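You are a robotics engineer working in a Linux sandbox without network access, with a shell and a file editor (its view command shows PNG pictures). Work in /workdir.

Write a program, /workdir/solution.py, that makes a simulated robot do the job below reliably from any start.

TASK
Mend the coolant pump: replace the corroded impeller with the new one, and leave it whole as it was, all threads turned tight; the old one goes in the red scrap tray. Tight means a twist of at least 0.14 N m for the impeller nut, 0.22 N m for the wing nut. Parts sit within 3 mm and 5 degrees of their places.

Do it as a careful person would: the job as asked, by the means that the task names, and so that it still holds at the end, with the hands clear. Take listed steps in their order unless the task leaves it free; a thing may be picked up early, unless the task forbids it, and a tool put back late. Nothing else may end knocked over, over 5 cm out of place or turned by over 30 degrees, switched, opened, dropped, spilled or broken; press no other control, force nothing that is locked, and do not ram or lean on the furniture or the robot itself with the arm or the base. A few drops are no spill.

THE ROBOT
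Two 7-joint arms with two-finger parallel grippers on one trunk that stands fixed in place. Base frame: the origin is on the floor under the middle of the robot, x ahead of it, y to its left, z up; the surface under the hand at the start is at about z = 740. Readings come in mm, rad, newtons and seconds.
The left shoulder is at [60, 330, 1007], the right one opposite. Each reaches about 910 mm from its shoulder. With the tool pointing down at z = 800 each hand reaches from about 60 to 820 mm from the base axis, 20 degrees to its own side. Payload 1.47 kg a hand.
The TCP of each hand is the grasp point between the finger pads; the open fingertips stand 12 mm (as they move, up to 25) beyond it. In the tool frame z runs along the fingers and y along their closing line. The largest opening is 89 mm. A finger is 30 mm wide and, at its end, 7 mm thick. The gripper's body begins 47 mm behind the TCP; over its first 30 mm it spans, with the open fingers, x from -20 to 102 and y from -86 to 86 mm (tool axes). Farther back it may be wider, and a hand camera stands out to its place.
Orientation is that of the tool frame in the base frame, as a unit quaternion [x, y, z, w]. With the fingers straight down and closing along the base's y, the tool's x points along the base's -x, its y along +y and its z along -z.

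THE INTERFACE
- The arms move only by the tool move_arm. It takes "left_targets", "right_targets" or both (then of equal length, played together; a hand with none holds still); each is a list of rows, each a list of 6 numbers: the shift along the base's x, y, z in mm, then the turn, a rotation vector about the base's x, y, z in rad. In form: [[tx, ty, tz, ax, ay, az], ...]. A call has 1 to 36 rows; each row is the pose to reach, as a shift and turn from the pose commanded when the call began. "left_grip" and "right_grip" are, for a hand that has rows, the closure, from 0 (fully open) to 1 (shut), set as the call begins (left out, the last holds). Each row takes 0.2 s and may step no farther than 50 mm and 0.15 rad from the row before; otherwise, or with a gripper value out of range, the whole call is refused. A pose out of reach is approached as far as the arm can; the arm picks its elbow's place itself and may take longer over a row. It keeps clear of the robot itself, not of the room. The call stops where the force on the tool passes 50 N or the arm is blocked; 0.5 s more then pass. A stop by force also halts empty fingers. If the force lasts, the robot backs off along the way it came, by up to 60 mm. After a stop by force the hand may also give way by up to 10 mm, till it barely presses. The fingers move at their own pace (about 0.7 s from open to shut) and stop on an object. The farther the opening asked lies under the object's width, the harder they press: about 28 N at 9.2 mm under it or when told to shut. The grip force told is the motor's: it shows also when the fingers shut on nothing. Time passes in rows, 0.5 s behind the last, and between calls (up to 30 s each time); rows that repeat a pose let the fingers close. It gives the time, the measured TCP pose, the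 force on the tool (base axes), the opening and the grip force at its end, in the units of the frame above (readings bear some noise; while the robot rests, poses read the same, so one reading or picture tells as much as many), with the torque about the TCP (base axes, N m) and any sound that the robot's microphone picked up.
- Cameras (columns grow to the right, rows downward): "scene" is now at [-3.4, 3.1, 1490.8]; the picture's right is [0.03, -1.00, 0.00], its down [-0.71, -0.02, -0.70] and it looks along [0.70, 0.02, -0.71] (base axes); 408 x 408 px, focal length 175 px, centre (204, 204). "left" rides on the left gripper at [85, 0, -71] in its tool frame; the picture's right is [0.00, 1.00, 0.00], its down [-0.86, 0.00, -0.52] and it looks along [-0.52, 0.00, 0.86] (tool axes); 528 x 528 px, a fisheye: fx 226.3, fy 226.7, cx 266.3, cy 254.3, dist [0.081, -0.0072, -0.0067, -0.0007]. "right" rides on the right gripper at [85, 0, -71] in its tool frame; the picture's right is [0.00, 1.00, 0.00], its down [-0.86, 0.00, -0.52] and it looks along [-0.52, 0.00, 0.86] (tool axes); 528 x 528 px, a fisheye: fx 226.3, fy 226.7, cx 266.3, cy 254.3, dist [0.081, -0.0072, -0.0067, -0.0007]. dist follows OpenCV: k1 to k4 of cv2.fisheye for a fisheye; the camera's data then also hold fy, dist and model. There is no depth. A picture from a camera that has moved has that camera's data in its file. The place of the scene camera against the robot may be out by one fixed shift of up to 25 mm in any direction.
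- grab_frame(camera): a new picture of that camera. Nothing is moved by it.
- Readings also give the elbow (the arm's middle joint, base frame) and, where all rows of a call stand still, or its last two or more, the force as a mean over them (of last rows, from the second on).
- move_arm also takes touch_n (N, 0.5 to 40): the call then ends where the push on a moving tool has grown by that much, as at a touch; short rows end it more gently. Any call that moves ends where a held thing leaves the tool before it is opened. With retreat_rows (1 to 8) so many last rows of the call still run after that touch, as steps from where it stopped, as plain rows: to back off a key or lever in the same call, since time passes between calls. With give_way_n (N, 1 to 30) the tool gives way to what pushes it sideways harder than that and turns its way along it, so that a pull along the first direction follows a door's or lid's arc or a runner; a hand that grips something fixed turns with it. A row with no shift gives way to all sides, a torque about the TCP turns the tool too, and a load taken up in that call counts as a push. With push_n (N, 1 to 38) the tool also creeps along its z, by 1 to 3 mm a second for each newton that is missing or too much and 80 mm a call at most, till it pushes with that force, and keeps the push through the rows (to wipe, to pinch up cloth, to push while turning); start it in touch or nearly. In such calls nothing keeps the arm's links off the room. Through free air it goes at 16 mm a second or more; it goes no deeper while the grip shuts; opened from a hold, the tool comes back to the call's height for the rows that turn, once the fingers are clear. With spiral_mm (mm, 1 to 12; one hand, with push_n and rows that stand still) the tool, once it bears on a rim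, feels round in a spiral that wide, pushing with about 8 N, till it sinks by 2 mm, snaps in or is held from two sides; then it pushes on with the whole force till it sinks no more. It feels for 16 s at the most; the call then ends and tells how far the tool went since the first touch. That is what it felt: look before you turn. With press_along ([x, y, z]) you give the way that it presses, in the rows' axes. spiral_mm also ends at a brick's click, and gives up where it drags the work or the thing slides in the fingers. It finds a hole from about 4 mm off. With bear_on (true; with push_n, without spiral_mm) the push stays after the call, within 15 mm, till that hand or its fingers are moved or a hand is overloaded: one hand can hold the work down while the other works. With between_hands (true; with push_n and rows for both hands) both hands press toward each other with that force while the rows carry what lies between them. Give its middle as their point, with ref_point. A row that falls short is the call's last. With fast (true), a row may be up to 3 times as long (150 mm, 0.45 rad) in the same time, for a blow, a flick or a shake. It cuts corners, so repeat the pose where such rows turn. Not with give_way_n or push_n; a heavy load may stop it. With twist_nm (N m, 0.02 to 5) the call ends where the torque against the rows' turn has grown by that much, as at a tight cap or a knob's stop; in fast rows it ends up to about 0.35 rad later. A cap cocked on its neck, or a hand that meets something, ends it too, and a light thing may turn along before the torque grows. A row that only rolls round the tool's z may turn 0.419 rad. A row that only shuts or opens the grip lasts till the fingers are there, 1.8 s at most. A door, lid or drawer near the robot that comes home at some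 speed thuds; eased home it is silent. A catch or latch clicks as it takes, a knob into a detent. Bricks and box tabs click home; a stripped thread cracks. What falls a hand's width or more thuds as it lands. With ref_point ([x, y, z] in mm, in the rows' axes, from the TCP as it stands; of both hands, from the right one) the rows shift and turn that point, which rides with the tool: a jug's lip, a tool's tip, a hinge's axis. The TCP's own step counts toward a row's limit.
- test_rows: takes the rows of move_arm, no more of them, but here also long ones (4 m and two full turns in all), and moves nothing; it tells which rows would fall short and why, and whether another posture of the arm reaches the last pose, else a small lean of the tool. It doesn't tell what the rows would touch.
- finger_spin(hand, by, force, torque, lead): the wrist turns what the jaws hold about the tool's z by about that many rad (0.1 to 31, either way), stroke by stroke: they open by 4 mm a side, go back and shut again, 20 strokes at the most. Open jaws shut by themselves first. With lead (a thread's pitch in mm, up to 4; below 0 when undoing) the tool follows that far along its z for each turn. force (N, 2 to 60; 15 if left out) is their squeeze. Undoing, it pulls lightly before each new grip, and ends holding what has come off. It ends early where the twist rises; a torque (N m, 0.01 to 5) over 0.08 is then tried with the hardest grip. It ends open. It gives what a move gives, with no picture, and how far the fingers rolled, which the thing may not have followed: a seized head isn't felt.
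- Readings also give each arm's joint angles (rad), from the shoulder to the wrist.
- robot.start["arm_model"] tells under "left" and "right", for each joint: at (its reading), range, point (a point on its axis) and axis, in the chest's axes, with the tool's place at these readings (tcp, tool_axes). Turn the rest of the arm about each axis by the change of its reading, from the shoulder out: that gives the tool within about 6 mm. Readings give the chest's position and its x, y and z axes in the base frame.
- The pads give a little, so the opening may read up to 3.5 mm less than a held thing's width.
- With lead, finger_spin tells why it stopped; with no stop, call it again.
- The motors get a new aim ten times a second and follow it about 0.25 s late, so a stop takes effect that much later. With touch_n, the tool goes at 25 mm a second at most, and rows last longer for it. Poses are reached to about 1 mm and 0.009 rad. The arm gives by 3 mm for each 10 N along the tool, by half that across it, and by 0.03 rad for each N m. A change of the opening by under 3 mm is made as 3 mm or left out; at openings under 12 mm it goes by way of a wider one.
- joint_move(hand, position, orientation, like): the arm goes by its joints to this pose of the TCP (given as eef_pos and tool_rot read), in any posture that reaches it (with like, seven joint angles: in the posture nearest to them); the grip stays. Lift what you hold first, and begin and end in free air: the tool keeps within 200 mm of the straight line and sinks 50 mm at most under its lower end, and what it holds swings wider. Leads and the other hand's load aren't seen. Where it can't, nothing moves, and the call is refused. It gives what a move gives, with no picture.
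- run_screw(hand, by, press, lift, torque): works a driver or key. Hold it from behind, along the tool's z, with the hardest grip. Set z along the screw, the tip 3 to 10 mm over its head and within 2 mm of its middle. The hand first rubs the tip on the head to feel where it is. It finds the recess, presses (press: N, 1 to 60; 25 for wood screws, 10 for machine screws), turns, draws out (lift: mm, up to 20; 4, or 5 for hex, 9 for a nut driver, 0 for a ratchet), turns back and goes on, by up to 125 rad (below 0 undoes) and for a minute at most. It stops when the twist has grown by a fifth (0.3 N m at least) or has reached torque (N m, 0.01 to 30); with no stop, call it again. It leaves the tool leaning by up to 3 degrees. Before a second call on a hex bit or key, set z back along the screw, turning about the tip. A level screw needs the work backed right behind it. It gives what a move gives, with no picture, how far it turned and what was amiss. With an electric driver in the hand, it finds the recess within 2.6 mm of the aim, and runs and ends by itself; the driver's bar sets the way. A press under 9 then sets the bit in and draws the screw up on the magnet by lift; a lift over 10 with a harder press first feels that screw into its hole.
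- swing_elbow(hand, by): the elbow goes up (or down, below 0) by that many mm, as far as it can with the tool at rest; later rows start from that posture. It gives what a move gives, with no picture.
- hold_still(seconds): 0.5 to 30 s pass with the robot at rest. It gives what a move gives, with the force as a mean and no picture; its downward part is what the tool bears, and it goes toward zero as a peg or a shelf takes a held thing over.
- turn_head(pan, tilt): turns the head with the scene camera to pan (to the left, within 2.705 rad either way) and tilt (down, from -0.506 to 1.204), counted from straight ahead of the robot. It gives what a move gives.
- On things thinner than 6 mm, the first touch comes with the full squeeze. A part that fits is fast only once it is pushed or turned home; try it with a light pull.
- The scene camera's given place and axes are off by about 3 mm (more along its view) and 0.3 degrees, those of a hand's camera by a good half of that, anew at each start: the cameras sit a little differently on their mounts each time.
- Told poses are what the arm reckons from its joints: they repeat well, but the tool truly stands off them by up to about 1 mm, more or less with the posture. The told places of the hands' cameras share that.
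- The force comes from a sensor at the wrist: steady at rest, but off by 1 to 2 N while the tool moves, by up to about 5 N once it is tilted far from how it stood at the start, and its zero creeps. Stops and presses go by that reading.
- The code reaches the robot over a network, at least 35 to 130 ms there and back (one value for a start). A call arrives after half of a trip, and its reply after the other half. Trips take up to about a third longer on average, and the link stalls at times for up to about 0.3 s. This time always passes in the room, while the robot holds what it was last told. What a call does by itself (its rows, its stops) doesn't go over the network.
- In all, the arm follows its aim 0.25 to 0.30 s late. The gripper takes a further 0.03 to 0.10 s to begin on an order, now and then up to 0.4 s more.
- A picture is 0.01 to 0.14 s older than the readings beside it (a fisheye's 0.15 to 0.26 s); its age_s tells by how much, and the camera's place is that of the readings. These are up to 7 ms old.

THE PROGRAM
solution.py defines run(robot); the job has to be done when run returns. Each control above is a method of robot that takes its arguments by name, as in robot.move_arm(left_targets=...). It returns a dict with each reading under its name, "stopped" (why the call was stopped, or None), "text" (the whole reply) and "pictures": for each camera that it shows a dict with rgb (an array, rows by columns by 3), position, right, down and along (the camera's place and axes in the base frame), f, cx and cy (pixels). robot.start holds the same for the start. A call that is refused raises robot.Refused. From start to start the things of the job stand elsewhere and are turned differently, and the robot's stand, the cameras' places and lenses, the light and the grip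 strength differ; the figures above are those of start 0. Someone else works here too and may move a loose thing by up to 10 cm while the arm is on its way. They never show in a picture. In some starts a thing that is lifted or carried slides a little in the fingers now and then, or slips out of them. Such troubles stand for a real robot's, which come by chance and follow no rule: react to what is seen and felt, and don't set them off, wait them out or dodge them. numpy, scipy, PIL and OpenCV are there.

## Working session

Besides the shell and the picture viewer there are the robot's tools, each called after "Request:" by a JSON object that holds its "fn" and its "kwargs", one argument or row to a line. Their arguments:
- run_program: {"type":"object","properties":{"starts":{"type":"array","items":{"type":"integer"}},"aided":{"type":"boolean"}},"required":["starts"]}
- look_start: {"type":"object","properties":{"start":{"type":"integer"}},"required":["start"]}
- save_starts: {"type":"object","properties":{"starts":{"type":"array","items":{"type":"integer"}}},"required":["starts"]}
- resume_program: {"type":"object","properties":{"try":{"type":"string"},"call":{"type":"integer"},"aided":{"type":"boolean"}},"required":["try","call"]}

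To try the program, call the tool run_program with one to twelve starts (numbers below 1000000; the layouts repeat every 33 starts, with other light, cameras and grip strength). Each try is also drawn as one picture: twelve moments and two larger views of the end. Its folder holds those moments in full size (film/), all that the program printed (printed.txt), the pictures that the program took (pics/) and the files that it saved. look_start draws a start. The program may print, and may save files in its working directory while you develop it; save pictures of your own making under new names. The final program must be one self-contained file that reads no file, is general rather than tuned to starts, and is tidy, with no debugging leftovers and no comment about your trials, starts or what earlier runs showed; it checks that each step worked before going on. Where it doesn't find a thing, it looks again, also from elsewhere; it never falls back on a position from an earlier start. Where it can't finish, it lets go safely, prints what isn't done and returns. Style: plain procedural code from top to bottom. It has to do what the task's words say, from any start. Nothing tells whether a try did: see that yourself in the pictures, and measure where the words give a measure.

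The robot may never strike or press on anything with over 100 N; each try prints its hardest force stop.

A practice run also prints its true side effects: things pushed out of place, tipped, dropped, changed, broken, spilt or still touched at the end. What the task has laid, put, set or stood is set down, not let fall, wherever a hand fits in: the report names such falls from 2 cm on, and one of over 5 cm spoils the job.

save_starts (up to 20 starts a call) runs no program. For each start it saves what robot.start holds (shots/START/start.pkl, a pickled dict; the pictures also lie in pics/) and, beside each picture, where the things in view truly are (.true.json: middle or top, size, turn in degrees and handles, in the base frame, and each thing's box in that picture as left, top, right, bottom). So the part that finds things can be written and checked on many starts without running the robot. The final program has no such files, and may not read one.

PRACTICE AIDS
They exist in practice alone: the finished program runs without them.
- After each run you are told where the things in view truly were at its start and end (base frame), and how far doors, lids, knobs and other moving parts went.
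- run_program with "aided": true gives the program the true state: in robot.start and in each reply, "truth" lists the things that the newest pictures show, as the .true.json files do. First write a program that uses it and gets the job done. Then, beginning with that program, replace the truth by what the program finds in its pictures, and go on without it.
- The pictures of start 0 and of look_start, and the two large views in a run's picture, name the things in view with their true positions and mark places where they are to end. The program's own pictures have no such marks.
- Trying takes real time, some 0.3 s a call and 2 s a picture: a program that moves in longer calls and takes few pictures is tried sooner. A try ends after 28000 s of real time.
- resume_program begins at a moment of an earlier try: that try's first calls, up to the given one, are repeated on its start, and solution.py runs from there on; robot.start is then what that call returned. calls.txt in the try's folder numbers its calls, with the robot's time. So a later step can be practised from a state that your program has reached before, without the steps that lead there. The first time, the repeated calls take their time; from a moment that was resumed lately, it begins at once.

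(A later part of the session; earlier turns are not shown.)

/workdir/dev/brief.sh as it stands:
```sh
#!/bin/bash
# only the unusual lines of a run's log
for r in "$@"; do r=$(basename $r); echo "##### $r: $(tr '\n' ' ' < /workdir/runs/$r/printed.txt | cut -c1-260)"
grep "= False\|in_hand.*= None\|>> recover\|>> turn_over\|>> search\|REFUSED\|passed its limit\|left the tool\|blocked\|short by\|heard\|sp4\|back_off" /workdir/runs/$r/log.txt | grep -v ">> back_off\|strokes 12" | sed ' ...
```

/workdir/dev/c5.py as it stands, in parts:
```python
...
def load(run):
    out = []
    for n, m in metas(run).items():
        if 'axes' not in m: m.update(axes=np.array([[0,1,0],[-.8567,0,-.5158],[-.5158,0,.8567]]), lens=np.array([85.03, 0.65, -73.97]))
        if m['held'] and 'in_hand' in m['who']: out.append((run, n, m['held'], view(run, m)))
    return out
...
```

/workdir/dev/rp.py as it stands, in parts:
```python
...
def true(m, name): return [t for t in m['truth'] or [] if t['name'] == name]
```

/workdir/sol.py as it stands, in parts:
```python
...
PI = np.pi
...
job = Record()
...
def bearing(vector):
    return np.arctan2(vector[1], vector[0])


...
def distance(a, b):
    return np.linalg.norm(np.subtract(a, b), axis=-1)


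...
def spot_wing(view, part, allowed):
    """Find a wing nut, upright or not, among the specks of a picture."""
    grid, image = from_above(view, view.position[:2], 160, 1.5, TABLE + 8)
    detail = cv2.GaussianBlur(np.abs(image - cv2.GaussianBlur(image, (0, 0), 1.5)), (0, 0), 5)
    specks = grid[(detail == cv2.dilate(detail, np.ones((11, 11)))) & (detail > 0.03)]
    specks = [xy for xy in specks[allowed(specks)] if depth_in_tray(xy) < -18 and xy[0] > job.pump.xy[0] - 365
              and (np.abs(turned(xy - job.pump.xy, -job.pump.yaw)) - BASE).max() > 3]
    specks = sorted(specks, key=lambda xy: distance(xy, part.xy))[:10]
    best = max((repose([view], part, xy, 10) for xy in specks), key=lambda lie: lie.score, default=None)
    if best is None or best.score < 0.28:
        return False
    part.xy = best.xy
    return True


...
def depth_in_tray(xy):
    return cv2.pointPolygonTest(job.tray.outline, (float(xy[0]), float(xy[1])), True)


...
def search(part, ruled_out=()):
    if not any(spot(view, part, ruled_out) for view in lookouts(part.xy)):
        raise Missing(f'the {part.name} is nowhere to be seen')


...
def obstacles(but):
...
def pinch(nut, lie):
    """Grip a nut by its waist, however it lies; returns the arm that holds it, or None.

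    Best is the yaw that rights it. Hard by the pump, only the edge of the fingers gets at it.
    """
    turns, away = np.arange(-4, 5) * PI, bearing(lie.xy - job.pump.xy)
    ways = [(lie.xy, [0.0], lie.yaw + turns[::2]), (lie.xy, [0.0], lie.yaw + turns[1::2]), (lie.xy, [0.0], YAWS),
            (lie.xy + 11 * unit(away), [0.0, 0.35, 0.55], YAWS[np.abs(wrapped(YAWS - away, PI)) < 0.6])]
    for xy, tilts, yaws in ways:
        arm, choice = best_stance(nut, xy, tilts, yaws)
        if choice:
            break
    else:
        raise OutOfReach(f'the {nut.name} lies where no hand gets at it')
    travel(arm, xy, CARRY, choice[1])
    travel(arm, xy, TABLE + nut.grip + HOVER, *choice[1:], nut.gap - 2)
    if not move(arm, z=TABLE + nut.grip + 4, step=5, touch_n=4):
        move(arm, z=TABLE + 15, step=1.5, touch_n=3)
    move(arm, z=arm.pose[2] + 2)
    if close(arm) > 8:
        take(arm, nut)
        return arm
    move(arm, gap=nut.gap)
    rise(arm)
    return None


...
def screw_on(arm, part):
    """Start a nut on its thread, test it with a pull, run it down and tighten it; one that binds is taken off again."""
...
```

View /workdir/tmp/m.png

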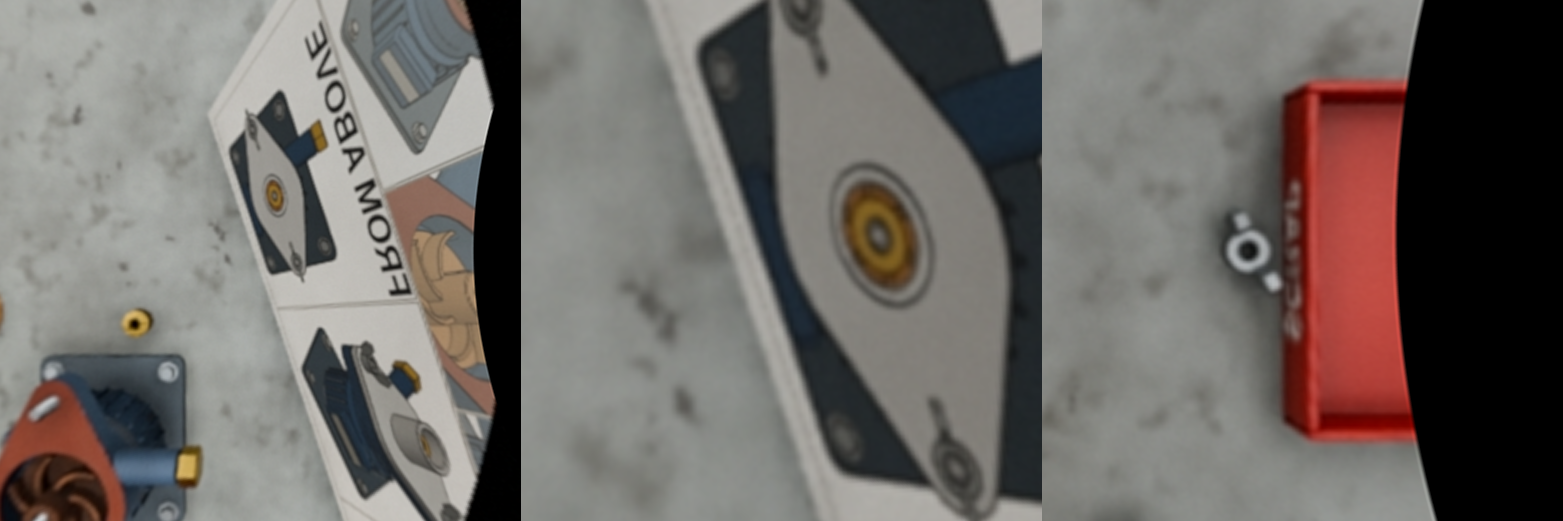

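```bash
cd /workdir && ls runs/032_start284/ runs/032_start284/pics | head -20; python3 - <<'E'
import cv2, numpy as np, json, glob
ims=[]
for r in (284,282,283,286):
    a=cv2.imread(f'runs/032_start{r}/pics/000_scene.png'); ims.append(cv2.resize(a[20:260,60:350],None,fx=2.6,fy=2.6,interpolation=cv2.INTER_CUBIC))
cv2.imwrite('tmp/m.png',np.vstack([np.hstack(ims[:2]),np.hstack(ims[2:])]))
names=set()
for f in glob.glob('shots/*/pics/*.true.json'):
    j=json.load(open(f)); j=j if isinstance(j,list) else j.get('things',j)
    for t in j: names.add(t['name'])
print(names)
E
```

```text
runs/032_start284/:
calls.txt
film
film.png
log.txt
meta.pkl
pics
printed.txt
solution.py
state0.pkl
state1.pkl
state2.pkl
state3.pkl
state4.pkl
state5.pkl

runs/032_start284/pics:
000_left.json
000_left.png
000_right.json
{'new impeller', 'pump cover', 'scrap tray', 'red scrap tray', 'impeller nut', 'wing nut'}
```

View /workdir/tmp/m.png

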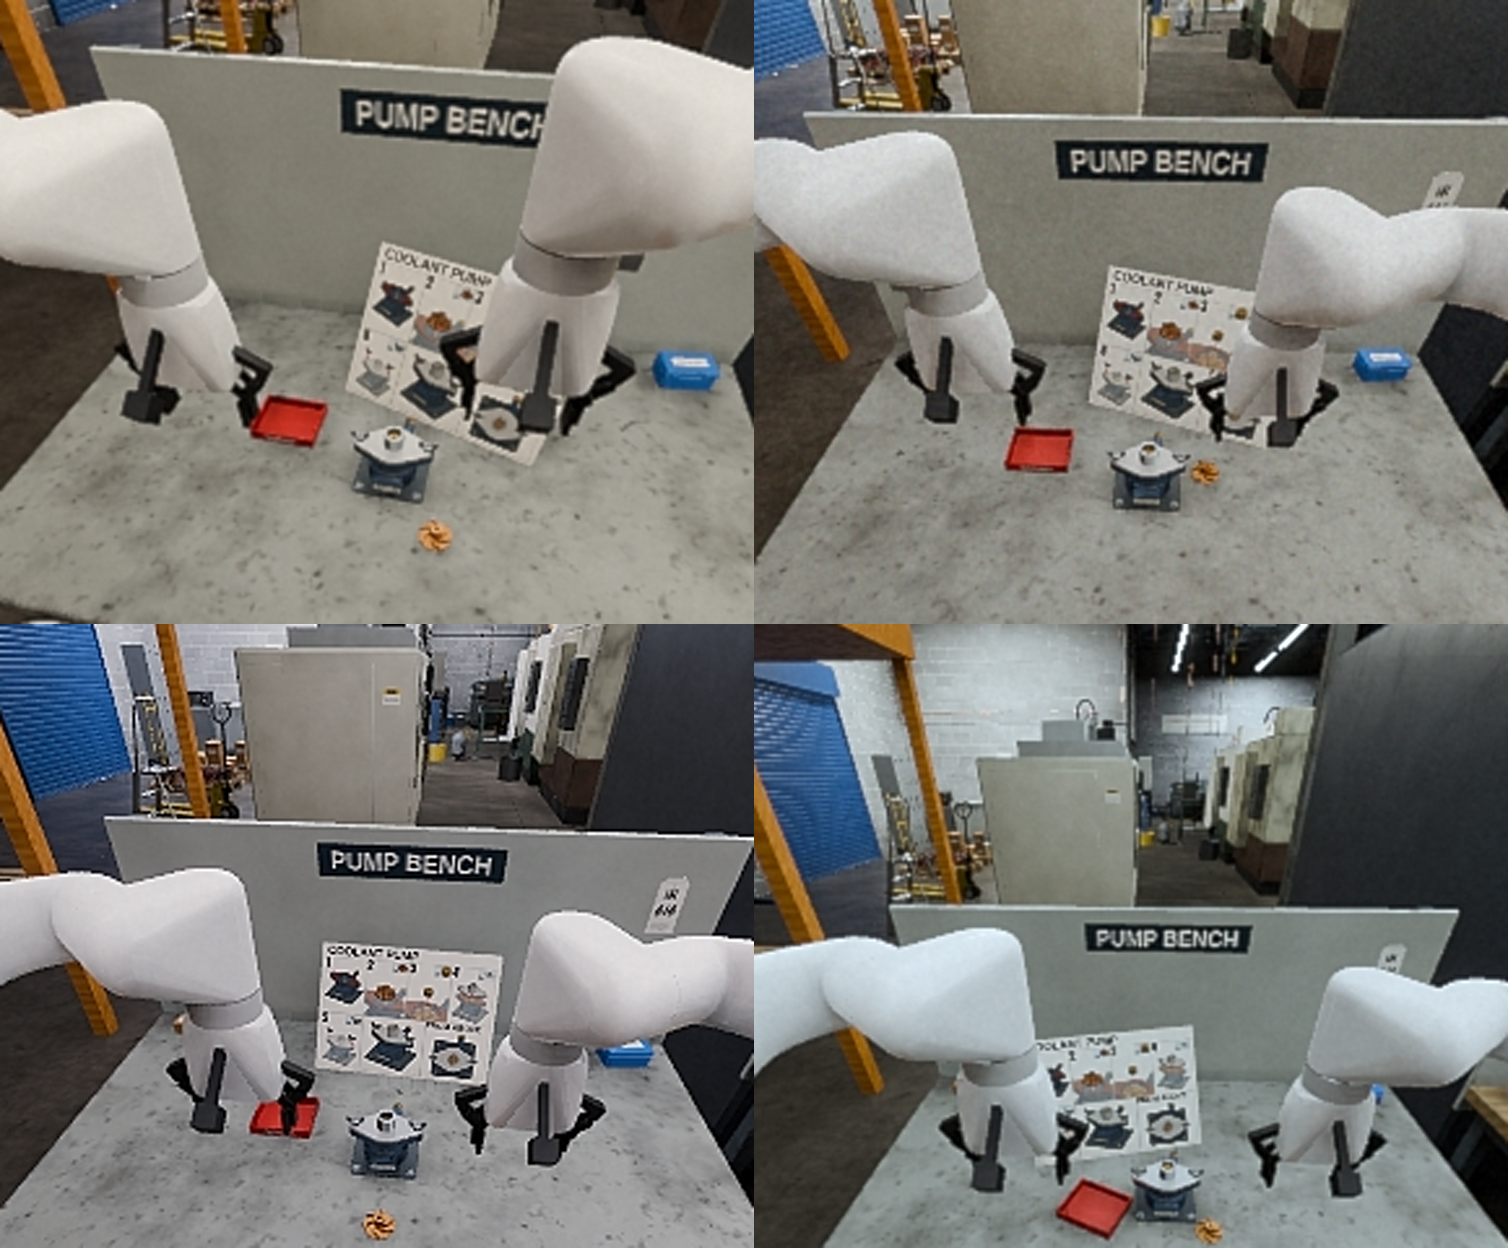

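```bash
cd /workdir && python3 - <<'E'
s=open('sol.py').read()
def rep(a,b,n=1):
    global s
    assert s.count(a)==n,(a,s.count(a))
    s=s.replace(a,b)
rep('''if depth_in_tray(xy) < -18 and xy[0] > job.pump.xy[0] - 365
''','''if depth_in_tray(xy) < -8 and -365 < xy[0] - job.pump.xy[0] < 80
''')
rep('''    Best is the yaw that rights it. Hard by the pump, only the edge of the fingers gets at it.
    """
    turns, away = np.arange(-4, 5) * PI, bearing(lie.xy - job.pump.xy)
''','''    Best is the yaw that rights it. Hard by an obstacle, only the edge of the fingers gets at it.
    """
    nearest = min(obstacles(nut), key=lambda post: distance(post[:2], lie.xy) - post[2])
    turns, away = np.arange(-4, 5) * PI, bearing(lie.xy - nearest[:2])
''')
open('sol.py','w').write(s)
E
cat sol.py dev/debug.py > solution.py; python3 -c "import solution"; rm -f log.txt
```

```text
(no output)
```

Request:
{"fn": "run_program", "kwargs": {
  "starts": [297,298,299,300,301,302,303,304,305,306,307,308],
  "aided": true
}}

```text
start 297: the program ran to its end; ended at 920 s after 532 calls; force stops 0; side effects: none; picture: runs/033_start297/film.png
truly, at the start (base frame, mm): new impeller middle [598.0, -156.0, 753.0], turned -14.0 degrees; pump cover middle [685.0, -100.0, 837.0], turned -90.0 degrees; wing nut middle [685.0, -40.0, 836.0], turned -90.0 degrees; wing nut middle [685.0, -160.0, 836.0], turned -90.0 degrees; red scrap tray top [676.0, 54.0, 744.0], turned -49.0 degrees; scrap tray middle [676.0, 54.0, 752.0], turned -49.0 degrees
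truly, at the end (base frame, mm): new impeller middle [685.0, -100.0, 818.0], turned -6.0 degrees; pump cover middle [685.0, -99.0, 837.0], turned -90.0 degrees; wing nut middle [685.0, -40.0, 836.0], turned 96.0 degrees; corroded impeller middle [676.0, 55.0, 757.0], turned -57.0 degrees; red scrap tray top [676.0, 54.0, 744.0], turned -49.0 degrees
The pump is mended and the corroded impeller lies in the scrap tray.

start 298: the program ran to its end; ended at 865 s after 520 calls; force stops 0; side effects: none; picture: runs/033_start298/film.png
truly, at the start (base frame, mm): new impeller middle [680.0, -155.0, 753.0], turned -177.0 degrees; pump cover middle [585.0, 50.0, 837.0], turned -90.0 degrees; impeller nut middle [585.0, 50.0, 837.0], turned -90.0 degrees; wing nut middle [585.0, 110.0, 836.0], turned -90.0 degrees; wing nut middle [585.0, -10.0, 836.0], turned -90.0 degrees; red scrap tray top [583.0, 196.0, 744.0], turned 159.0 degrees
truly, at the end (base frame, mm): pump cover middle [584.0, 50.0, 837.0], turned -90.0 degrees; impeller nut middle [585.0, 50.0, 837.0], turned -85.0 degrees; wing nut middle [585.0, 110.0, 836.0], turned 93.0 degrees; wing nut middle [585.0, -10.0, 836.0], turned 102.0 degrees; corroded impeller middle [584.0, 199.0, 757.0], turned 34.0 degrees; red scrap tray top [583.0, 196.0, 744.0], turned 159.0 degrees; scrap tray middle [583.0, 196.0, 752.0], turned 159.0 degrees
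The pump is mended and the corroded impeller lies in the scrap tray.

start 299: the program ran to its end; ended at 904 s after 521 calls; force stops 0; side effects: none; picture: runs/033_start299/film.png
truly, at the start (base frame, mm): new impeller middle [632.0, -209.0, 753.0], turned -175.0 degrees; pump cover middle [585.0, -100.0, 837.0], turned -90.0 degrees; impeller nut middle [585.0, -100.0, 837.0], turned -90.0 degrees; wing nut middle [585.0, -40.0, 836.0], turned -90.0 degrees; wing nut middle [585.0, -160.0, 836.0], turned -90.0 degrees; red scrap tray top [565.0, 54.0, 744.0], turned -50.0 degrees; scrap tray middle [565.0, 54.0, 752.0], turned -50.0 degrees
truly, at the end (base frame, mm): new impeller middle [585.0, -100.0, 818.0], turned 174.0 degrees; pump cover middle [585.0, -100.0, 837.0], turned -90.0 degrees; impeller nut middle [585.0, -100.0, 837.0], turned -111.0 degrees; wing nut middle [585.0, -40.0, 836.0], turned 95.0 degrees; wing nut middle [585.0, -160.0, 836.0], turned 102.0 degrees; corroded impeller middle [567.0, 55.0, 757.0], turned 40.0 degrees; red scrap tray top [565.0, 54.0, 744.0], turned -50.0 degrees
The pump is mended and the corroded impeller lies in the scrap tray.

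start 300: the program ran to its end; ended at 981 s after 614 calls; force stops 0; side effects: none; picture: runs/033_start300/film.png
truly, at the start (base frame, mm): new impeller middle [652.0, -196.0, 753.0], turned -87.0 degrees; pump cover middle [635.0, 0.0, 837.0], turned -90.0 degrees; wing nut middle [635.0, 60.0, 836.0], turned -90.0 degrees; wing nut middle [635.0, -60.0, 836.0], turned -90.0 degrees; red scrap tray top [603.0, 155.0, 744.0], turned 70.0 degrees; scrap tray middle [603.0, 155.0, 752.0], turned 70.0 degrees
truly, at the end (base frame, mm): pump cover middle [635.0, -1.0, 837.0], turned -90.0 degrees; impeller nut middle [635.0, 0.0, 837.0], turned -82.0 degrees; wing nut middle [635.0, 60.0, 836.0], turned 95.0 degrees; wing nut middle [635.0, -60.0, 836.0], turned -69.0 degrees; corroded impeller middle [605.0, 157.0, 757.0], turned 39.0 degrees; red scrap tray top [603.0, 155.0, 744.0], turned 70.0 degrees
The pump is mended and the corroded impeller lies in the scrap tray.

start 301: the program ran to its end; ended at 984 s after 559 calls; force stops 0; side effects: none; picture: runs/033_start301/film.png
truly, at the start (base frame, mm): new impeller middle [747.0, -65.0, 753.0], turned 123.0 degrees; pump cover middle [585.0, -50.0, 837.0], turned -90.0 degrees; wing nut middle [585.0, 10.0, 836.0], turned -90.0 degrees; wing nut middle [585.0, -110.0, 836.0], turned -90.0 degrees; red scrap tray top [670.0, 180.0, 744.0], turned -90.0 degrees; scrap tray middle [670.0, 180.0, 752.0], turned -90.0 degrees
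truly, at the end (base frame, mm): pump cover middle [585.0, -50.0, 837.0], turned -90.0 degrees; impeller nut middle [585.0, -50.0, 837.0], turned -87.0 degrees; wing nut middle [585.0, 10.0, 836.0], turned 95.0 degrees; wing nut middle [585.0, -110.0, 836.0], turned 98.0 degrees; corroded impeller middle [674.0, 179.0, 757.0], turned -131.0 degrees; red scrap tray top [670.0, 180.0, 744.0], turned -90.0 degrees
The pump is mended and the corroded impeller lies in the scrap tray.

start 302: the program ran to its end; ended at 927 s after 553 calls; force stops 0; side effects: none; picture: runs/033_start302/film.png
truly, at the start (base frame, mm): new impeller middle [659.0, -214.0, 753.0], turned 80.0 degrees; pump cover middle [585.0, -50.0, 837.0], turned -90.0 degrees; wing nut middle [585.0, 10.0, 836.0], turned -90.0 degrees; wing nut middle [585.0, -110.0, 836.0], turned -90.0 degrees; red scrap tray top [670.0, 180.0, 744.0], turned -90.0 degrees
truly, at the end (base frame, mm): pump cover middle [585.0, -49.0, 837.0], turned -90.0 degrees; impeller nut middle [585.0, -50.0, 837.0], turned -86.0 degrees; wing nut middle [585.0, 10.0, 836.0], turned 90.0 degrees; wing nut middle [585.0, -110.0, 836.0], turned 104.0 degrees; corroded impeller middle [674.0, 181.0, 757.0], turned -130.0 degrees; red scrap tray top [670.0, 180.0, 744.0], turned -90.0 degrees
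The pump is mended and the corroded impeller lies in the scrap tray.

start 303: the program ran to its end; ended at 882 s after 513 calls; force stops 0; side effects: none; picture: runs/033_start303/film.png
truly, at the start (base frame, mm): new impeller middle [728.0, -168.0, 753.0], turned 4.0 degrees; pump cover middle [635.0, -50.0, 837.0], turned -90.0 degrees; wing nut middle [635.0, 10.0, 836.0], turned -90.0 degrees; wing nut middle [635.0, -110.0, 836.0], turned -90.0 degrees; red scrap tray top [720.0, 180.0, 744.0], turned -90.0 degrees; scrap tray middle [720.0, 180.0, 752.0], turned -90.0 degrees
truly, at the end (base frame, mm): pump cover middle [635.0, -50.0, 837.0], turned -90.0 degrees; impeller nut middle [635.0, -50.0, 837.0], turned -107.0 degrees; wing nut middle [635.0, 10.0, 836.0], turned 92.0 degrees; wing nut middle [635.0, -110.0, 836.0], turned 103.0 degrees; corroded impeller middle [722.0, 184.0, 757.0], turned -130.0 degrees; red scrap tray top [720.0, 180.0, 744.0], turned -90.0 degrees
The pump is mended and the corroded impeller lies in the scrap tray.

start 304: the program ran to its end; ended at 929 s after 559 calls; force stops 0; side effects: none; picture: runs/033_start304/film.png
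truly, at the start (base frame, mm): new impeller middle [696.0, -188.0, 753.0], turned -115.0 degrees; pump cover middle [685.0, -50.0, 837.0], turned -90.0 degrees; wing nut middle [685.0, 10.0, 836.0], turned -90.0 degrees; wing nut middle [685.0, -110.0, 836.0], turned -90.0 degrees; red scrap tray top [724.0, 101.0, 744.0], turned 53.0 degrees; scrap tray middle [724.0, 101.0, 752.0], turned 53.0 degrees
truly, at the end (base frame, mm): pump cover middle [685.0, -49.0, 837.0], turned -90.0 degrees; impeller nut middle [685.0, -50.0, 837.0], turned -87.0 degrees; wing nut middle [685.0, 10.0, 836.0], turned 103.0 degrees; wing nut middle [685.0, -110.0, 836.0], turned 102.0 degrees; corroded impeller middle [716.0, 105.0, 757.0], turned -87.0 degrees; red scrap tray top [724.0, 101.0, 744.0], turned 53.0 degrees
The first wing nut slipped out of the fingers.
The pump is mended and the corroded impeller lies in the scrap tray.

start 305: the program ran to its end; ended at 870 s after 486 calls; force stops 0; side effects: none; picture: runs/033_start305/film.png
truly, at the start (base frame, mm): new impeller middle [642.0, -200.0, 753.0], turned -137.0 degrees; pump cover middle [585.0, -50.0, 837.0], turned -90.0 degrees; wing nut middle [585.0, 10.0, 836.0], turned -90.0 degrees; wing nut middle [585.0, -110.0, 836.0], turned -90.0 degrees; red scrap tray top [579.0, 109.0, 744.0], turned -165.0 degrees; scrap tray middle [579.0, 109.0, 752.0], turned -165.0 degrees
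truly, at the end (base frame, mm): pump cover middle [586.0, -50.0, 837.0], turned -90.0 degrees; impeller nut middle [585.0, -50.0, 837.0], turned -101.0 degrees; wing nut middle [585.0, 10.0, 836.0], turned 95.0 degrees; wing nut middle [585.0, -110.0, 836.0], turned 107.0 degrees; corroded impeller middle [580.0, 109.0, 757.0], turned 33.0 degrees; red scrap tray top [579.0, 109.0, 744.0], turned -165.0 degrees
The pump is mended and the corroded impeller lies in the scrap tray.

start 306: the program ran to its end; ended at 892 s after 523 calls; force stops 0; side effects: none; picture: runs/033_start306/film.png
truly, at the start (base frame, mm): new impeller middle [508.0, 96.0, 753.0], turned -113.0 degrees; pump cover middle [585.0, 0.0, 837.0], turned -90.0 degrees; impeller nut middle [585.0, 0.0, 837.0], turned -90.0 degrees; wing nut middle [585.0, 60.0, 836.0], turned -90.0 degrees; wing nut middle [585.0, -60.0, 836.0], turned -90.0 degrees; red scrap tray top [722.0, -81.0, 744.0], turned -91.0 degrees
truly, at the end (base frame, mm): pump cover middle [586.0, 1.0, 837.0], turned -90.0 degrees; impeller nut middle [585.0, 0.0, 837.0], turned -102.0 degrees; wing nut middle [585.0, 60.0, 836.0], turned -86.0 degrees; wing nut middle [585.0, -60.0, 836.0], turned 96.0 degrees; corroded impeller middle [717.0, -95.0, 757.0], turned 175.0 degrees; red scrap tray top [722.0, -81.0, 744.0], turned -91.0 degrees
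The corroded impeller slipped out of the fingers.
The pump is mended and the corroded impeller lies in the scrap tray.

start 307: the program ran to its end; ended at 889 s after 512 calls; force stops 0; side effects: none; picture: runs/033_start307/film.png
truly, at the start (base frame, mm): new impeller middle [711.0, -213.0, 753.0], turned 126.0 degrees; pump cover middle [635.0, 0.0, 837.0], turned -90.0 degrees; wing nut middle [635.0, 60.0, 836.0], turned -90.0 degrees; wing nut middle [635.0, -60.0, 836.0], turned -90.0 degrees; red scrap tray top [720.0, 230.0, 744.0], turned -90.0 degrees; scrap tray middle [720.0, 230.0, 752.0], turned -90.0 degrees
truly, at the end (base frame, mm): pump cover middle [635.0, 0.0, 837.0], turned -90.0 degrees; impeller nut middle [635.0, 0.0, 837.0], turned -87.0 degrees; wing nut middle [635.0, 60.0, 836.0], turned 91.0 degrees; wing nut middle [635.0, -60.0, 836.0], turned 101.0 degrees; corroded impeller middle [726.0, 233.0, 757.0], turned -86.0 degrees; red scrap tray top [720.0, 230.0, 744.0], turned -90.0 degrees
The pump is mended and the corroded impeller lies in the scrap tray.

start 308: the program ran to its end; ended at 838 s after 526 calls; force stops 0; side effects: none; picture: runs/033_start308/film.png
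truly, at the start (base frame, mm): new impeller middle [743.0, -124.0, 753.0], turned -89.0 degrees; pump cover middle [585.0, 50.0, 837.0], turned -90.0 degrees; impeller nut middle [585.0, 50.0, 837.0], turned -90.0 degrees; wing nut middle [585.0, 110.0, 836.0], turned -90.0 degrees; wing nut middle [585.0, -10.0, 836.0], turned -90.0 degrees; red scrap tray top [670.0, 280.0, 744.0], turned -90.0 degrees; scrap tray middle [670.0, 280.0, 752.0], turned -90.0 degrees
truly, at the end (base frame, mm): pump cover middle [585.0, 51.0, 837.0], turned -90.0 degrees; impeller nut middle [585.0, 50.0, 837.0], turned -90.0 degrees; wing nut middle [585.0, 110.0, 836.0], turned 97.0 degrees; wing nut middle [585.0, -10.0, 836.0], turned -68.0 degrees; corroded impeller middle [672.0, 277.0, 757.0], turned -96.0 degrees; red scrap tray top [670.0, 280.0, 744.0], turned -90.0 degrees
The second wing nut slipped out of the fingers.
The cover slipped out of the fingers.
The pump is mended and the corroded impeller lies in the scrap tray.
```

```bash
cd /workdir && N=12 dev/brief.sh runs/033_*
```

```text
##### 033_start297: The pump is mended and the corroded impeller lies in the scrap tray. 
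##### 033_start298: The pump is mended and the corroded impeller lies in the scrap tray. 
#366 t612 l n3 pu9 sp4 p(585.3 50.6 856.0) y-3.14 l0.020 STOP:stopped in row 3 (left hand): it sank and bears again, or is the left tool went since the first touch: [-1.5, 0.0, -0.3]
##### 033_start299: The pump is mended and the corroded impeller lies in the scrap tray. 
  << screw_on(right impeller_nut) = False 
#366 t637 r n3 pu9 sp4 p(583.9 -99.7 855.7) y3.13 l0.014 STOP:stopped in row 3 (right hand): it sank and bears again, or i the right tool went since the first touch: [-0.9, 0.3, -12.6]
##### 033_start300: The pump is mended and the corroded impeller lies in the scrap tray. 
  << screw_on(left impeller_nut) = False 
  << screw_on(left impeller_nut) = False 
  << inspect(second_wing_nut) = False (395.6 59.9) T(455 140 750) y-95.0 t0 T(387 158 750) y-108.0 t0
>> search (second_wing_nut ())
##### 033_start301: The pump is mended and the corroded impeller lies in the scrap tray. 
  << screw_on(right impeller_nut) = False 
##### 033_start302: The pump is mended and the corroded impeller lies in the scrap tray. 
  << grasp(left corroded_impeller) = False 
  << inspect(corroded_impeller) = False (407.5 90.6) T(380 43 753) y-94.0 t0
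>> search (corroded_impeller ())
  << in_hand(right) = None T(585 -51 873) y-97.0 t0
  << offer(right new_impeller) = False 
##### 033_start303: The pump is mended and the corroded impeller lies in the scrap tray. 
##### 033_start304: The first wing nut slipped out of the fingers. The pump is mended and the corroded impeller lies in the scrap tray. 
#461 t778 l n8 p(505.0 88.8 899.4) y-1.57 l0.003 STOP:stopped in row 8 (left hand): the held thing left the tool;  heard: thud
>> recover (left first_wing_nut)
>> search (first_wing_nut ())
##### 033_start305: The pump is mended and the corroded impeller lies in the scrap tray. 
##### 033_start306: The corroded impeller slipped out of the fingers. The pump is mended and the corroded impeller lies in the scrap tray. 
#211 test_rows left hand would fall short: row 3, 4, 5, 6 (row 3: joint 1 at its end (1 is at the shoulder); short by 47.0 mm and 0.0 rad; another posture of the arm reaches the last pose)
#214 t397 l n7 p(343.8 -80.5 899.0) y1.57 l0.003 STOP:stopped in row 7 (left hand): the held thing left the tool;  heard: thud
>> recover (left corroded_impeller)
>> search (corroded_impeller ())
  << tighten(left impeller_nut) = False 
##### 033_start307: The pump is mended and the corroded impeller lies in the scrap tray. 
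##### 033_start308: The second wing nut slipped out of the fingers. The cover slipped out of the fingers. The pump is mended and the corroded impeller lies in the scrap tray. 
#121 t224 l n1 p(485.1 248.5 900.2) y-1.51 l0.003 STOP:stopped in row 1 (left hand): the held thing left the tool;  heard: thud
>> recover (left second_wing_nut)
>> search (second_wing_nut ())
#154 t259 l n3 p(305.1 89.8 823.4) y3.14 l0.002 STOP:stopped in row 3 (left hand): the held thing left the tool;  
>> recover (left cover)
>> search (cover ())
```

```bash
cd /workdir && cat > dev/tq.py <<'E'
import sys,re,glob,os
for d in sorted(glob.glob('/workdir/runs/%s*'%sys.argv[1])):
    L=open(d+'/log.txt').read().split('\n'); out=[]; idle=0; cur=None
    for i,l in enumerate(L):
        m=re.search(r'M\(\S+ \S+ (\S+)\)',l)
        if m:
            if ' G0 ' in l: idle=last
            last=float(m[1])
            if cur is not None: cur.append(last-idle)
        if l.startswith('>> tighten'): cur=[]
        if '<< tighten' in l:
            s=sorted(cur); out.append('%s:%s %.2f/%.2f n%d'%(l.split()[2][:3],'T' if 'True' in l else 'F',s[-1],s[-min(3,len(s))],len(s))); cur=None
    F=max(abs(float(x)) for l in L for m in [re.search(r' F\(([^)]*)\)',l)] if m for x in m[1].split())
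    print(os.path.basename(d),' | '.join(out),'maxF',F)
E
python3 dev/tq.py 033
```

```text
033_start297 imp:T 0.20/0.16 n10 | sec:T 0.49/0.25 n11 | fir:T 0.40/0.25 n14 maxF 6.8
033_start298 imp:T 0.23/0.17 n12 | sec:T 0.38/0.19 n10 | fir:T 0.46/0.34 n16 maxF 7.6
033_start299 imp:T 0.18/0.16 n10 | sec:T 0.40/0.26 n10 | fir:T 0.41/0.24 n15 maxF 9.2
033_start300 imp:T 0.20/0.18 n12 | sec:T 0.42/0.29 n8 | fir:T 0.40/0.24 n14 maxF 11.3
033_start301 imp:T 0.21/0.19 n12 | sec:T 0.44/0.30 n12 | fir:T 0.38/0.26 n15 maxF 9.3
033_start302 imp:T 0.21/0.18 n12 | sec:T 0.39/0.24 n11 | fir:T 0.54/0.29 n16 maxF 8.1
033_start303 imp:T 0.24/0.18 n10 | sec:T 0.41/0.25 n11 | fir:T 0.41/0.28 n15 maxF 8.1
033_start304 imp:T 0.20/0.19 n12 | sec:T 0.38/0.25 n11 | fir:T 0.43/0.25 n11 maxF 11.2
033_start305 imp:T 0.19/0.18 n12 | sec:T 0.42/0.26 n9 | fir:T 0.46/0.28 n14 maxF 7.8
033_start306 imp:F 0.04/0.03 n8 | imp:T 0.20/0.17 n12 | sec:T 0.51/0.34 n15 | fir:T 0.40/0.27 n14 maxF 8.3
033_start307 imp:T 0.23/0.19 n12 | sec:T 0.40/0.25 n11 | fir:T 0.45/0.30 n15 maxF 7.2
033_start308 imp:T 0.22/0.17 n10 | sec:T 0.37/0.24 n8 | fir:T 0.37/0.26 n14 maxF 8.0
```

```bash
cd /workdir && grep -c "screw_on.*False" runs/02[689]_*/log.txt | grep -v ":0"; for r in 299 300 301; do echo "## $r"; grep -v "<< match\|test_rows ok" runs/033_start$r/log.txt | awk '/>> offer .*impeller_nut/{p=1} p{print; n++} /<< screw_on/{if(p){p=0}}' | grep -v "to4.*z=" | cut -c1-170 | awk '/>> screw_on/{k=0} {k++} k<7 || /screw_on|in_hand/' | head -40; done
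```

```text
runs/028_start198/log.txt:1
runs/028_start221/log.txt:1
## 299
>> offer (right impeller_nut -1.6 (0.0 0.0) False)
#266 t477 r n4 p(324.6 -279.9 898.8) y1.51 l0.006 F(-0.8 -0.5 -0.5) M(0.06 -0.11 -0.02) g20.1 j71.3  
#267 t480 r n8 p(325.2 -279.4 899.4) y-1.58 l0.006 F(-0.5 -0.5 0.1) M(0.05 -0.08 0.00) g20.1 j7-1.5  
#268 t483 r n8 p(585.1 -101.1 900.0) y-1.57 l0.004 F(-0.9 -0.6 -0.3) M(0.08 -0.14 -0.02) g20.1 j7-1.1  
#269 t485 r n2 p(584.9 -100.0 898.9) y-1.57 l0.004 F(-1.0 -0.5 -0.4) M(0.06 -0.16 -0.01) g20.1 j7-1.1  
#270 pic right
  << in_hand(right) = (0.119 0.301 3.250) T(585 -98 878) y88.0 t0
>> screw_on (right impeller_nut)
#273 t490 r n8 to4 p(584.7 -100.6 865.0) y-1.57 l0.004 F(-0.4 -1.0 0.3) M(0.07 -0.05 -0.02) g19.8 j7-1.1 STOP:stopped in row 8 (right hand): the force on the tool changed
#274 t493 r n11 p(585.0 -99.9 865.1) y1.57 l0.004 F(-2.2 -1.5 4.2) M(0.13 -0.03 -0.01) g19.8 j71.9  
#275 t494 r n2 p(585.0 -100.0 867.0) y1.57 l0.004 F(-0.5 -0.6 -0.2) M(0.07 -0.08 -0.01) g19.8 j71.9  
  << screw_on(right impeller_nut) = False 
>> offer (right impeller_nut -1.6 (0.0 0.0) False)
  << in_hand(right) = (0.665 0.264 3.250) T(585 -99 878) y76.0 t0
>> screw_on (right impeller_nut)
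#299 t525 r n8 to4 p(584.9 -100.0 864.9) y-1.57 l0.004 F(-0.6 -0.9 0.7) M(0.10 -0.09 -0.01) g19.8 j7-0.7 STOP:stopped in row 8 (right hand): the force on the tool changed
#300 t528 r n11 p(585.0 -100.1 864.3) y1.57 l0.004 F(-0.9 -1.3 2.9) M(0.06 -0.04 -0.03) g19.8 j72.3  
#301 t529 r n2 p(585.0 -100.1 864.3) y1.57 l0.004 F(2.3 1.0 -4.1) M(0.09 -0.16 -0.03) g19.8 j72.3  
#302 t530 r n1 p(585.0 -100.1 864.3) y1.57 l0.004 F(-0.2 -0.7 0.9) M(0.08 -0.08 -0.04) g19.8 j72.3  
#303 t531 r n1 G36 p(584.9 -100.0 864.3) y1.57 l0.004 F(-0.6 -0.6 0.4) M(0.08 -0.09 -0.02) g35.7 j72.3  
  << screw_on(right impeller_nut) = True 
## 300
>> offer (left impeller_nut 4.7 (0.0 0.0) False)
#307 t507 l n4 p(355.1 141.0 900.5) y1.52 l0.004 F(0.0 0.2 -0.7) M(-0.03 0.00 -0.01) g19.6 j7-0.1  
#308 t509 l n8 p(354.8 140.8 900.3) y-1.57 l0.004 F(-0.1 0.3 -0.5) M(-0.05 -0.02 0.00) g19.6 j72.7  
#309 t512 l n8 p(635.4 0.0 900.1) y-1.58 l0.003 F(-0.2 0.2 -0.5) M(-0.04 -0.03 0.00) g19.6 j72.5  
#310 t513 l n2 p(635.4 0.3 900.3) y-1.58 l0.003 F(-0.3 0.3 -0.4) M(-0.04 -0.04 -0.01) g19.6 j72.5  
#311 t514 l n2 p(636.2 -0.1 901.4) y-1.57 l0.004 F(-0.2 0.4 -0.6) M(-0.06 -0.04 -0.02) g19.6 j72.5  
  << in_hand(left) = (-0.144 0.322 3.250) T(635 -1 879) y106.0 t0
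>> screw_on (left impeller_nut)
#315 t518 l n8 to4 p(635.8 0.4 867.1) y-1.57 l0.006 F(0.7 0.6 0.0) M(0.01 -0.04 -0.01) g19.6 j72.6 STOP:stopped in row 7 (left hand): the force on the tool changed  
#316 t521 l n11 p(636.3 1.6 867.1) y1.58 l0.002 F(-1.1 5.3 1.7) M(0.04 0.02 0.00) g19.6 j7-0.6  
#317 t523 l n2 p(637.0 1.0 869.6) y1.58 l0.002 F(-0.2 0.2 -0.5) M(-0.04 -0.02 0.00) g19.6 j7-0.6  
  << screw_on(left impeller_nut) = False 
>> offer (left impeller_nut 4.7 (0.0 0.0) False)
  << in_hand(left) = (0.271 0.256 3.250) T(634 -1 878) y99.0 t1
>> screw_on (left impeller_nut)
#344 t559 l n8 to4 p(636.2 0.7 867.5) y-1.57 l0.004 F(-0.6 2.5 -0.7) M(0.05 -0.02 -0.01) g19.6 j72.6 STOP:stopped in row 6 (left hand): the force on the tool changed  
#345 t562 l n11 p(636.2 1.0 866.8) y1.57 l0.008 F(-1.7 5.2 0.2) M(0.04 0.01 -0.01) g19.6 j7-0.6  
#346 t563 l n2 p(636.5 -1.0 870.5) y1.57 l0.004 F(-0.2 0.1 -0.2) M(-0.02 -0.04 -0.01) g19.6 j7-0.6  
  << screw_on(left impeller_nut) = False 
>> offer (left impeller_nut 4.7 (1.6 0.0) False)
  << in_hand(left) = (0.482 0.241 3.250) T(635 -1 879) y102.0 t1
>> screw_on (left impeller_nut)
#371 t593 l n8 to4 p(636.1 1.0 866.1) y-1.57 l0.007 F(-0.5 0.6 -2.8) M(-0.05 -0.02 0.00) g20.0 j72.5 STOP:stopped in row 6 (left hand): the force on the tool changed  
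#372 t596 l n11 p(636.0 0.8 865.5) y1.57 l0.002 F(-2.3 4.3 -1.2) M(0.09 -0.01 0.02) g19.6 j7-0.6  
#373 t597 l n2 p(636.0 0.8 865.5) y1.57 l0.006 F(-0.2 2.5 -11.3) M(-0.04 -0.06 0.00) g19.6 j7-0.6  
#374 t598 l n1 p(636.0 0.8 865.5) y1.57 l0.006 F(-1.8 4.0 -7.5) M(0.04 -0.04 0.00) g19.6 j7-0.6  
#375 t600 l n1 G36 p(636.1 0.6 866.0) y1.57 l0.004 F(-0.2 0.3 0.0) M(-0.05 -0.03 0.00) g36.0 j7-0.6  
  << screw_on(left impeller_nut) = True 
## 301
>> offer (right impeller_nut -1.6 (0.0 0.0) False)
#306 t554 r n4 p(365.7 -269.8 899.5) y1.51 l0.006 F(0.3 0.1 -0.9) M(-0.02 0.08 0.02) g20.1 j72.1  
#307 t556 r n8 p(365.6 -269.9 899.4) y-1.57 l0.006 F(0.6 0.4 -0.8) M(-0.07 0.13 0.01) g20.1 j7-0.6  
#308 t558 r n8 p(585.3 -49.5 899.3) y-1.57 l0.006 F(0.4 0.2 -0.5) M(-0.02 0.09 0.02) g20.1 j7-0.6  
#309 t559 r n2 p(584.8 -49.5 899.4) y-1.57 l0.006 F(0.6 0.1 -0.6) M(-0.02 0.12 0.02) g20.1 j7-0.6  
#310 pic right
  << in_hand(right) = (0.463 0.001 3.250) T(584 -48 879) y95.0 t0
>> screw_on (right impeller_nut)
#313 t564 r n8 to4 p(585.9 -49.7 866.3) y-1.57 l0.006 F(0.2 -0.4 0.5) M(-0.12 0.09 0.01) g19.8 j7-0.6 STOP:stopped in row 7 (right hand): the force on the tool changed 
#314 t567 r n11 p(585.1 -49.2 865.7) y1.57 l0.004 F(-0.1 0.2 2.8) M(-0.08 0.11 0.02) g19.8 j72.5  
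#315 t568 r n2 p(584.7 -49.5 868.3) y1.57 l0.004 F(0.5 -0.1 -0.7) M(0.01 0.12 0.01) g19.8 j72.5  
  << screw_on(right impeller_nut) = False 
>> offer (right impeller_nut -1.6 (0.0 0.0) False)
  << in_hand(right) = (-0.160 0.022 3.250) T(585 -47 878) y101.0 t0
>> screw_on (right impeller_nut)
#339 t600 r n8 to4 p(585.2 -50.3 865.0) y-1.57 l0.003 F(0.5 -0.2 0.1) M(-0.14 0.10 0.02) g19.8 j7-0.5 STOP:stopped in row 7 (right hand): the force on the tool changed 
#340 t603 r n11 p(585.0 -49.7 864.7) y1.57 l0.003 F(1.1 -0.3 2.2) M(-0.05 0.14 0.03) g19.8 j72.5  
#341 t604 r n2 p(585.0 -49.7 864.8) y1.57 l0.003 F(3.5 2.2 -4.6) M(-0.02 0.09 -0.01) g19.8 j72.5  
#342 t605 r n1 p(585.0 -49.7 864.7) y1.57 l0.003 F(1.2 0.6 -0.3) M(-0.06 0.14 -0.01) g19.8 j72.5  
#343 t606 r n1 G36 p(585.0 -49.8 864.7) y1.58 l0.003 F(0.5 0.4 -0.5) M(-0.07 0.11 0.01) g35.7 j72.5  
  << screw_on(right impeller_nut) = True 
```

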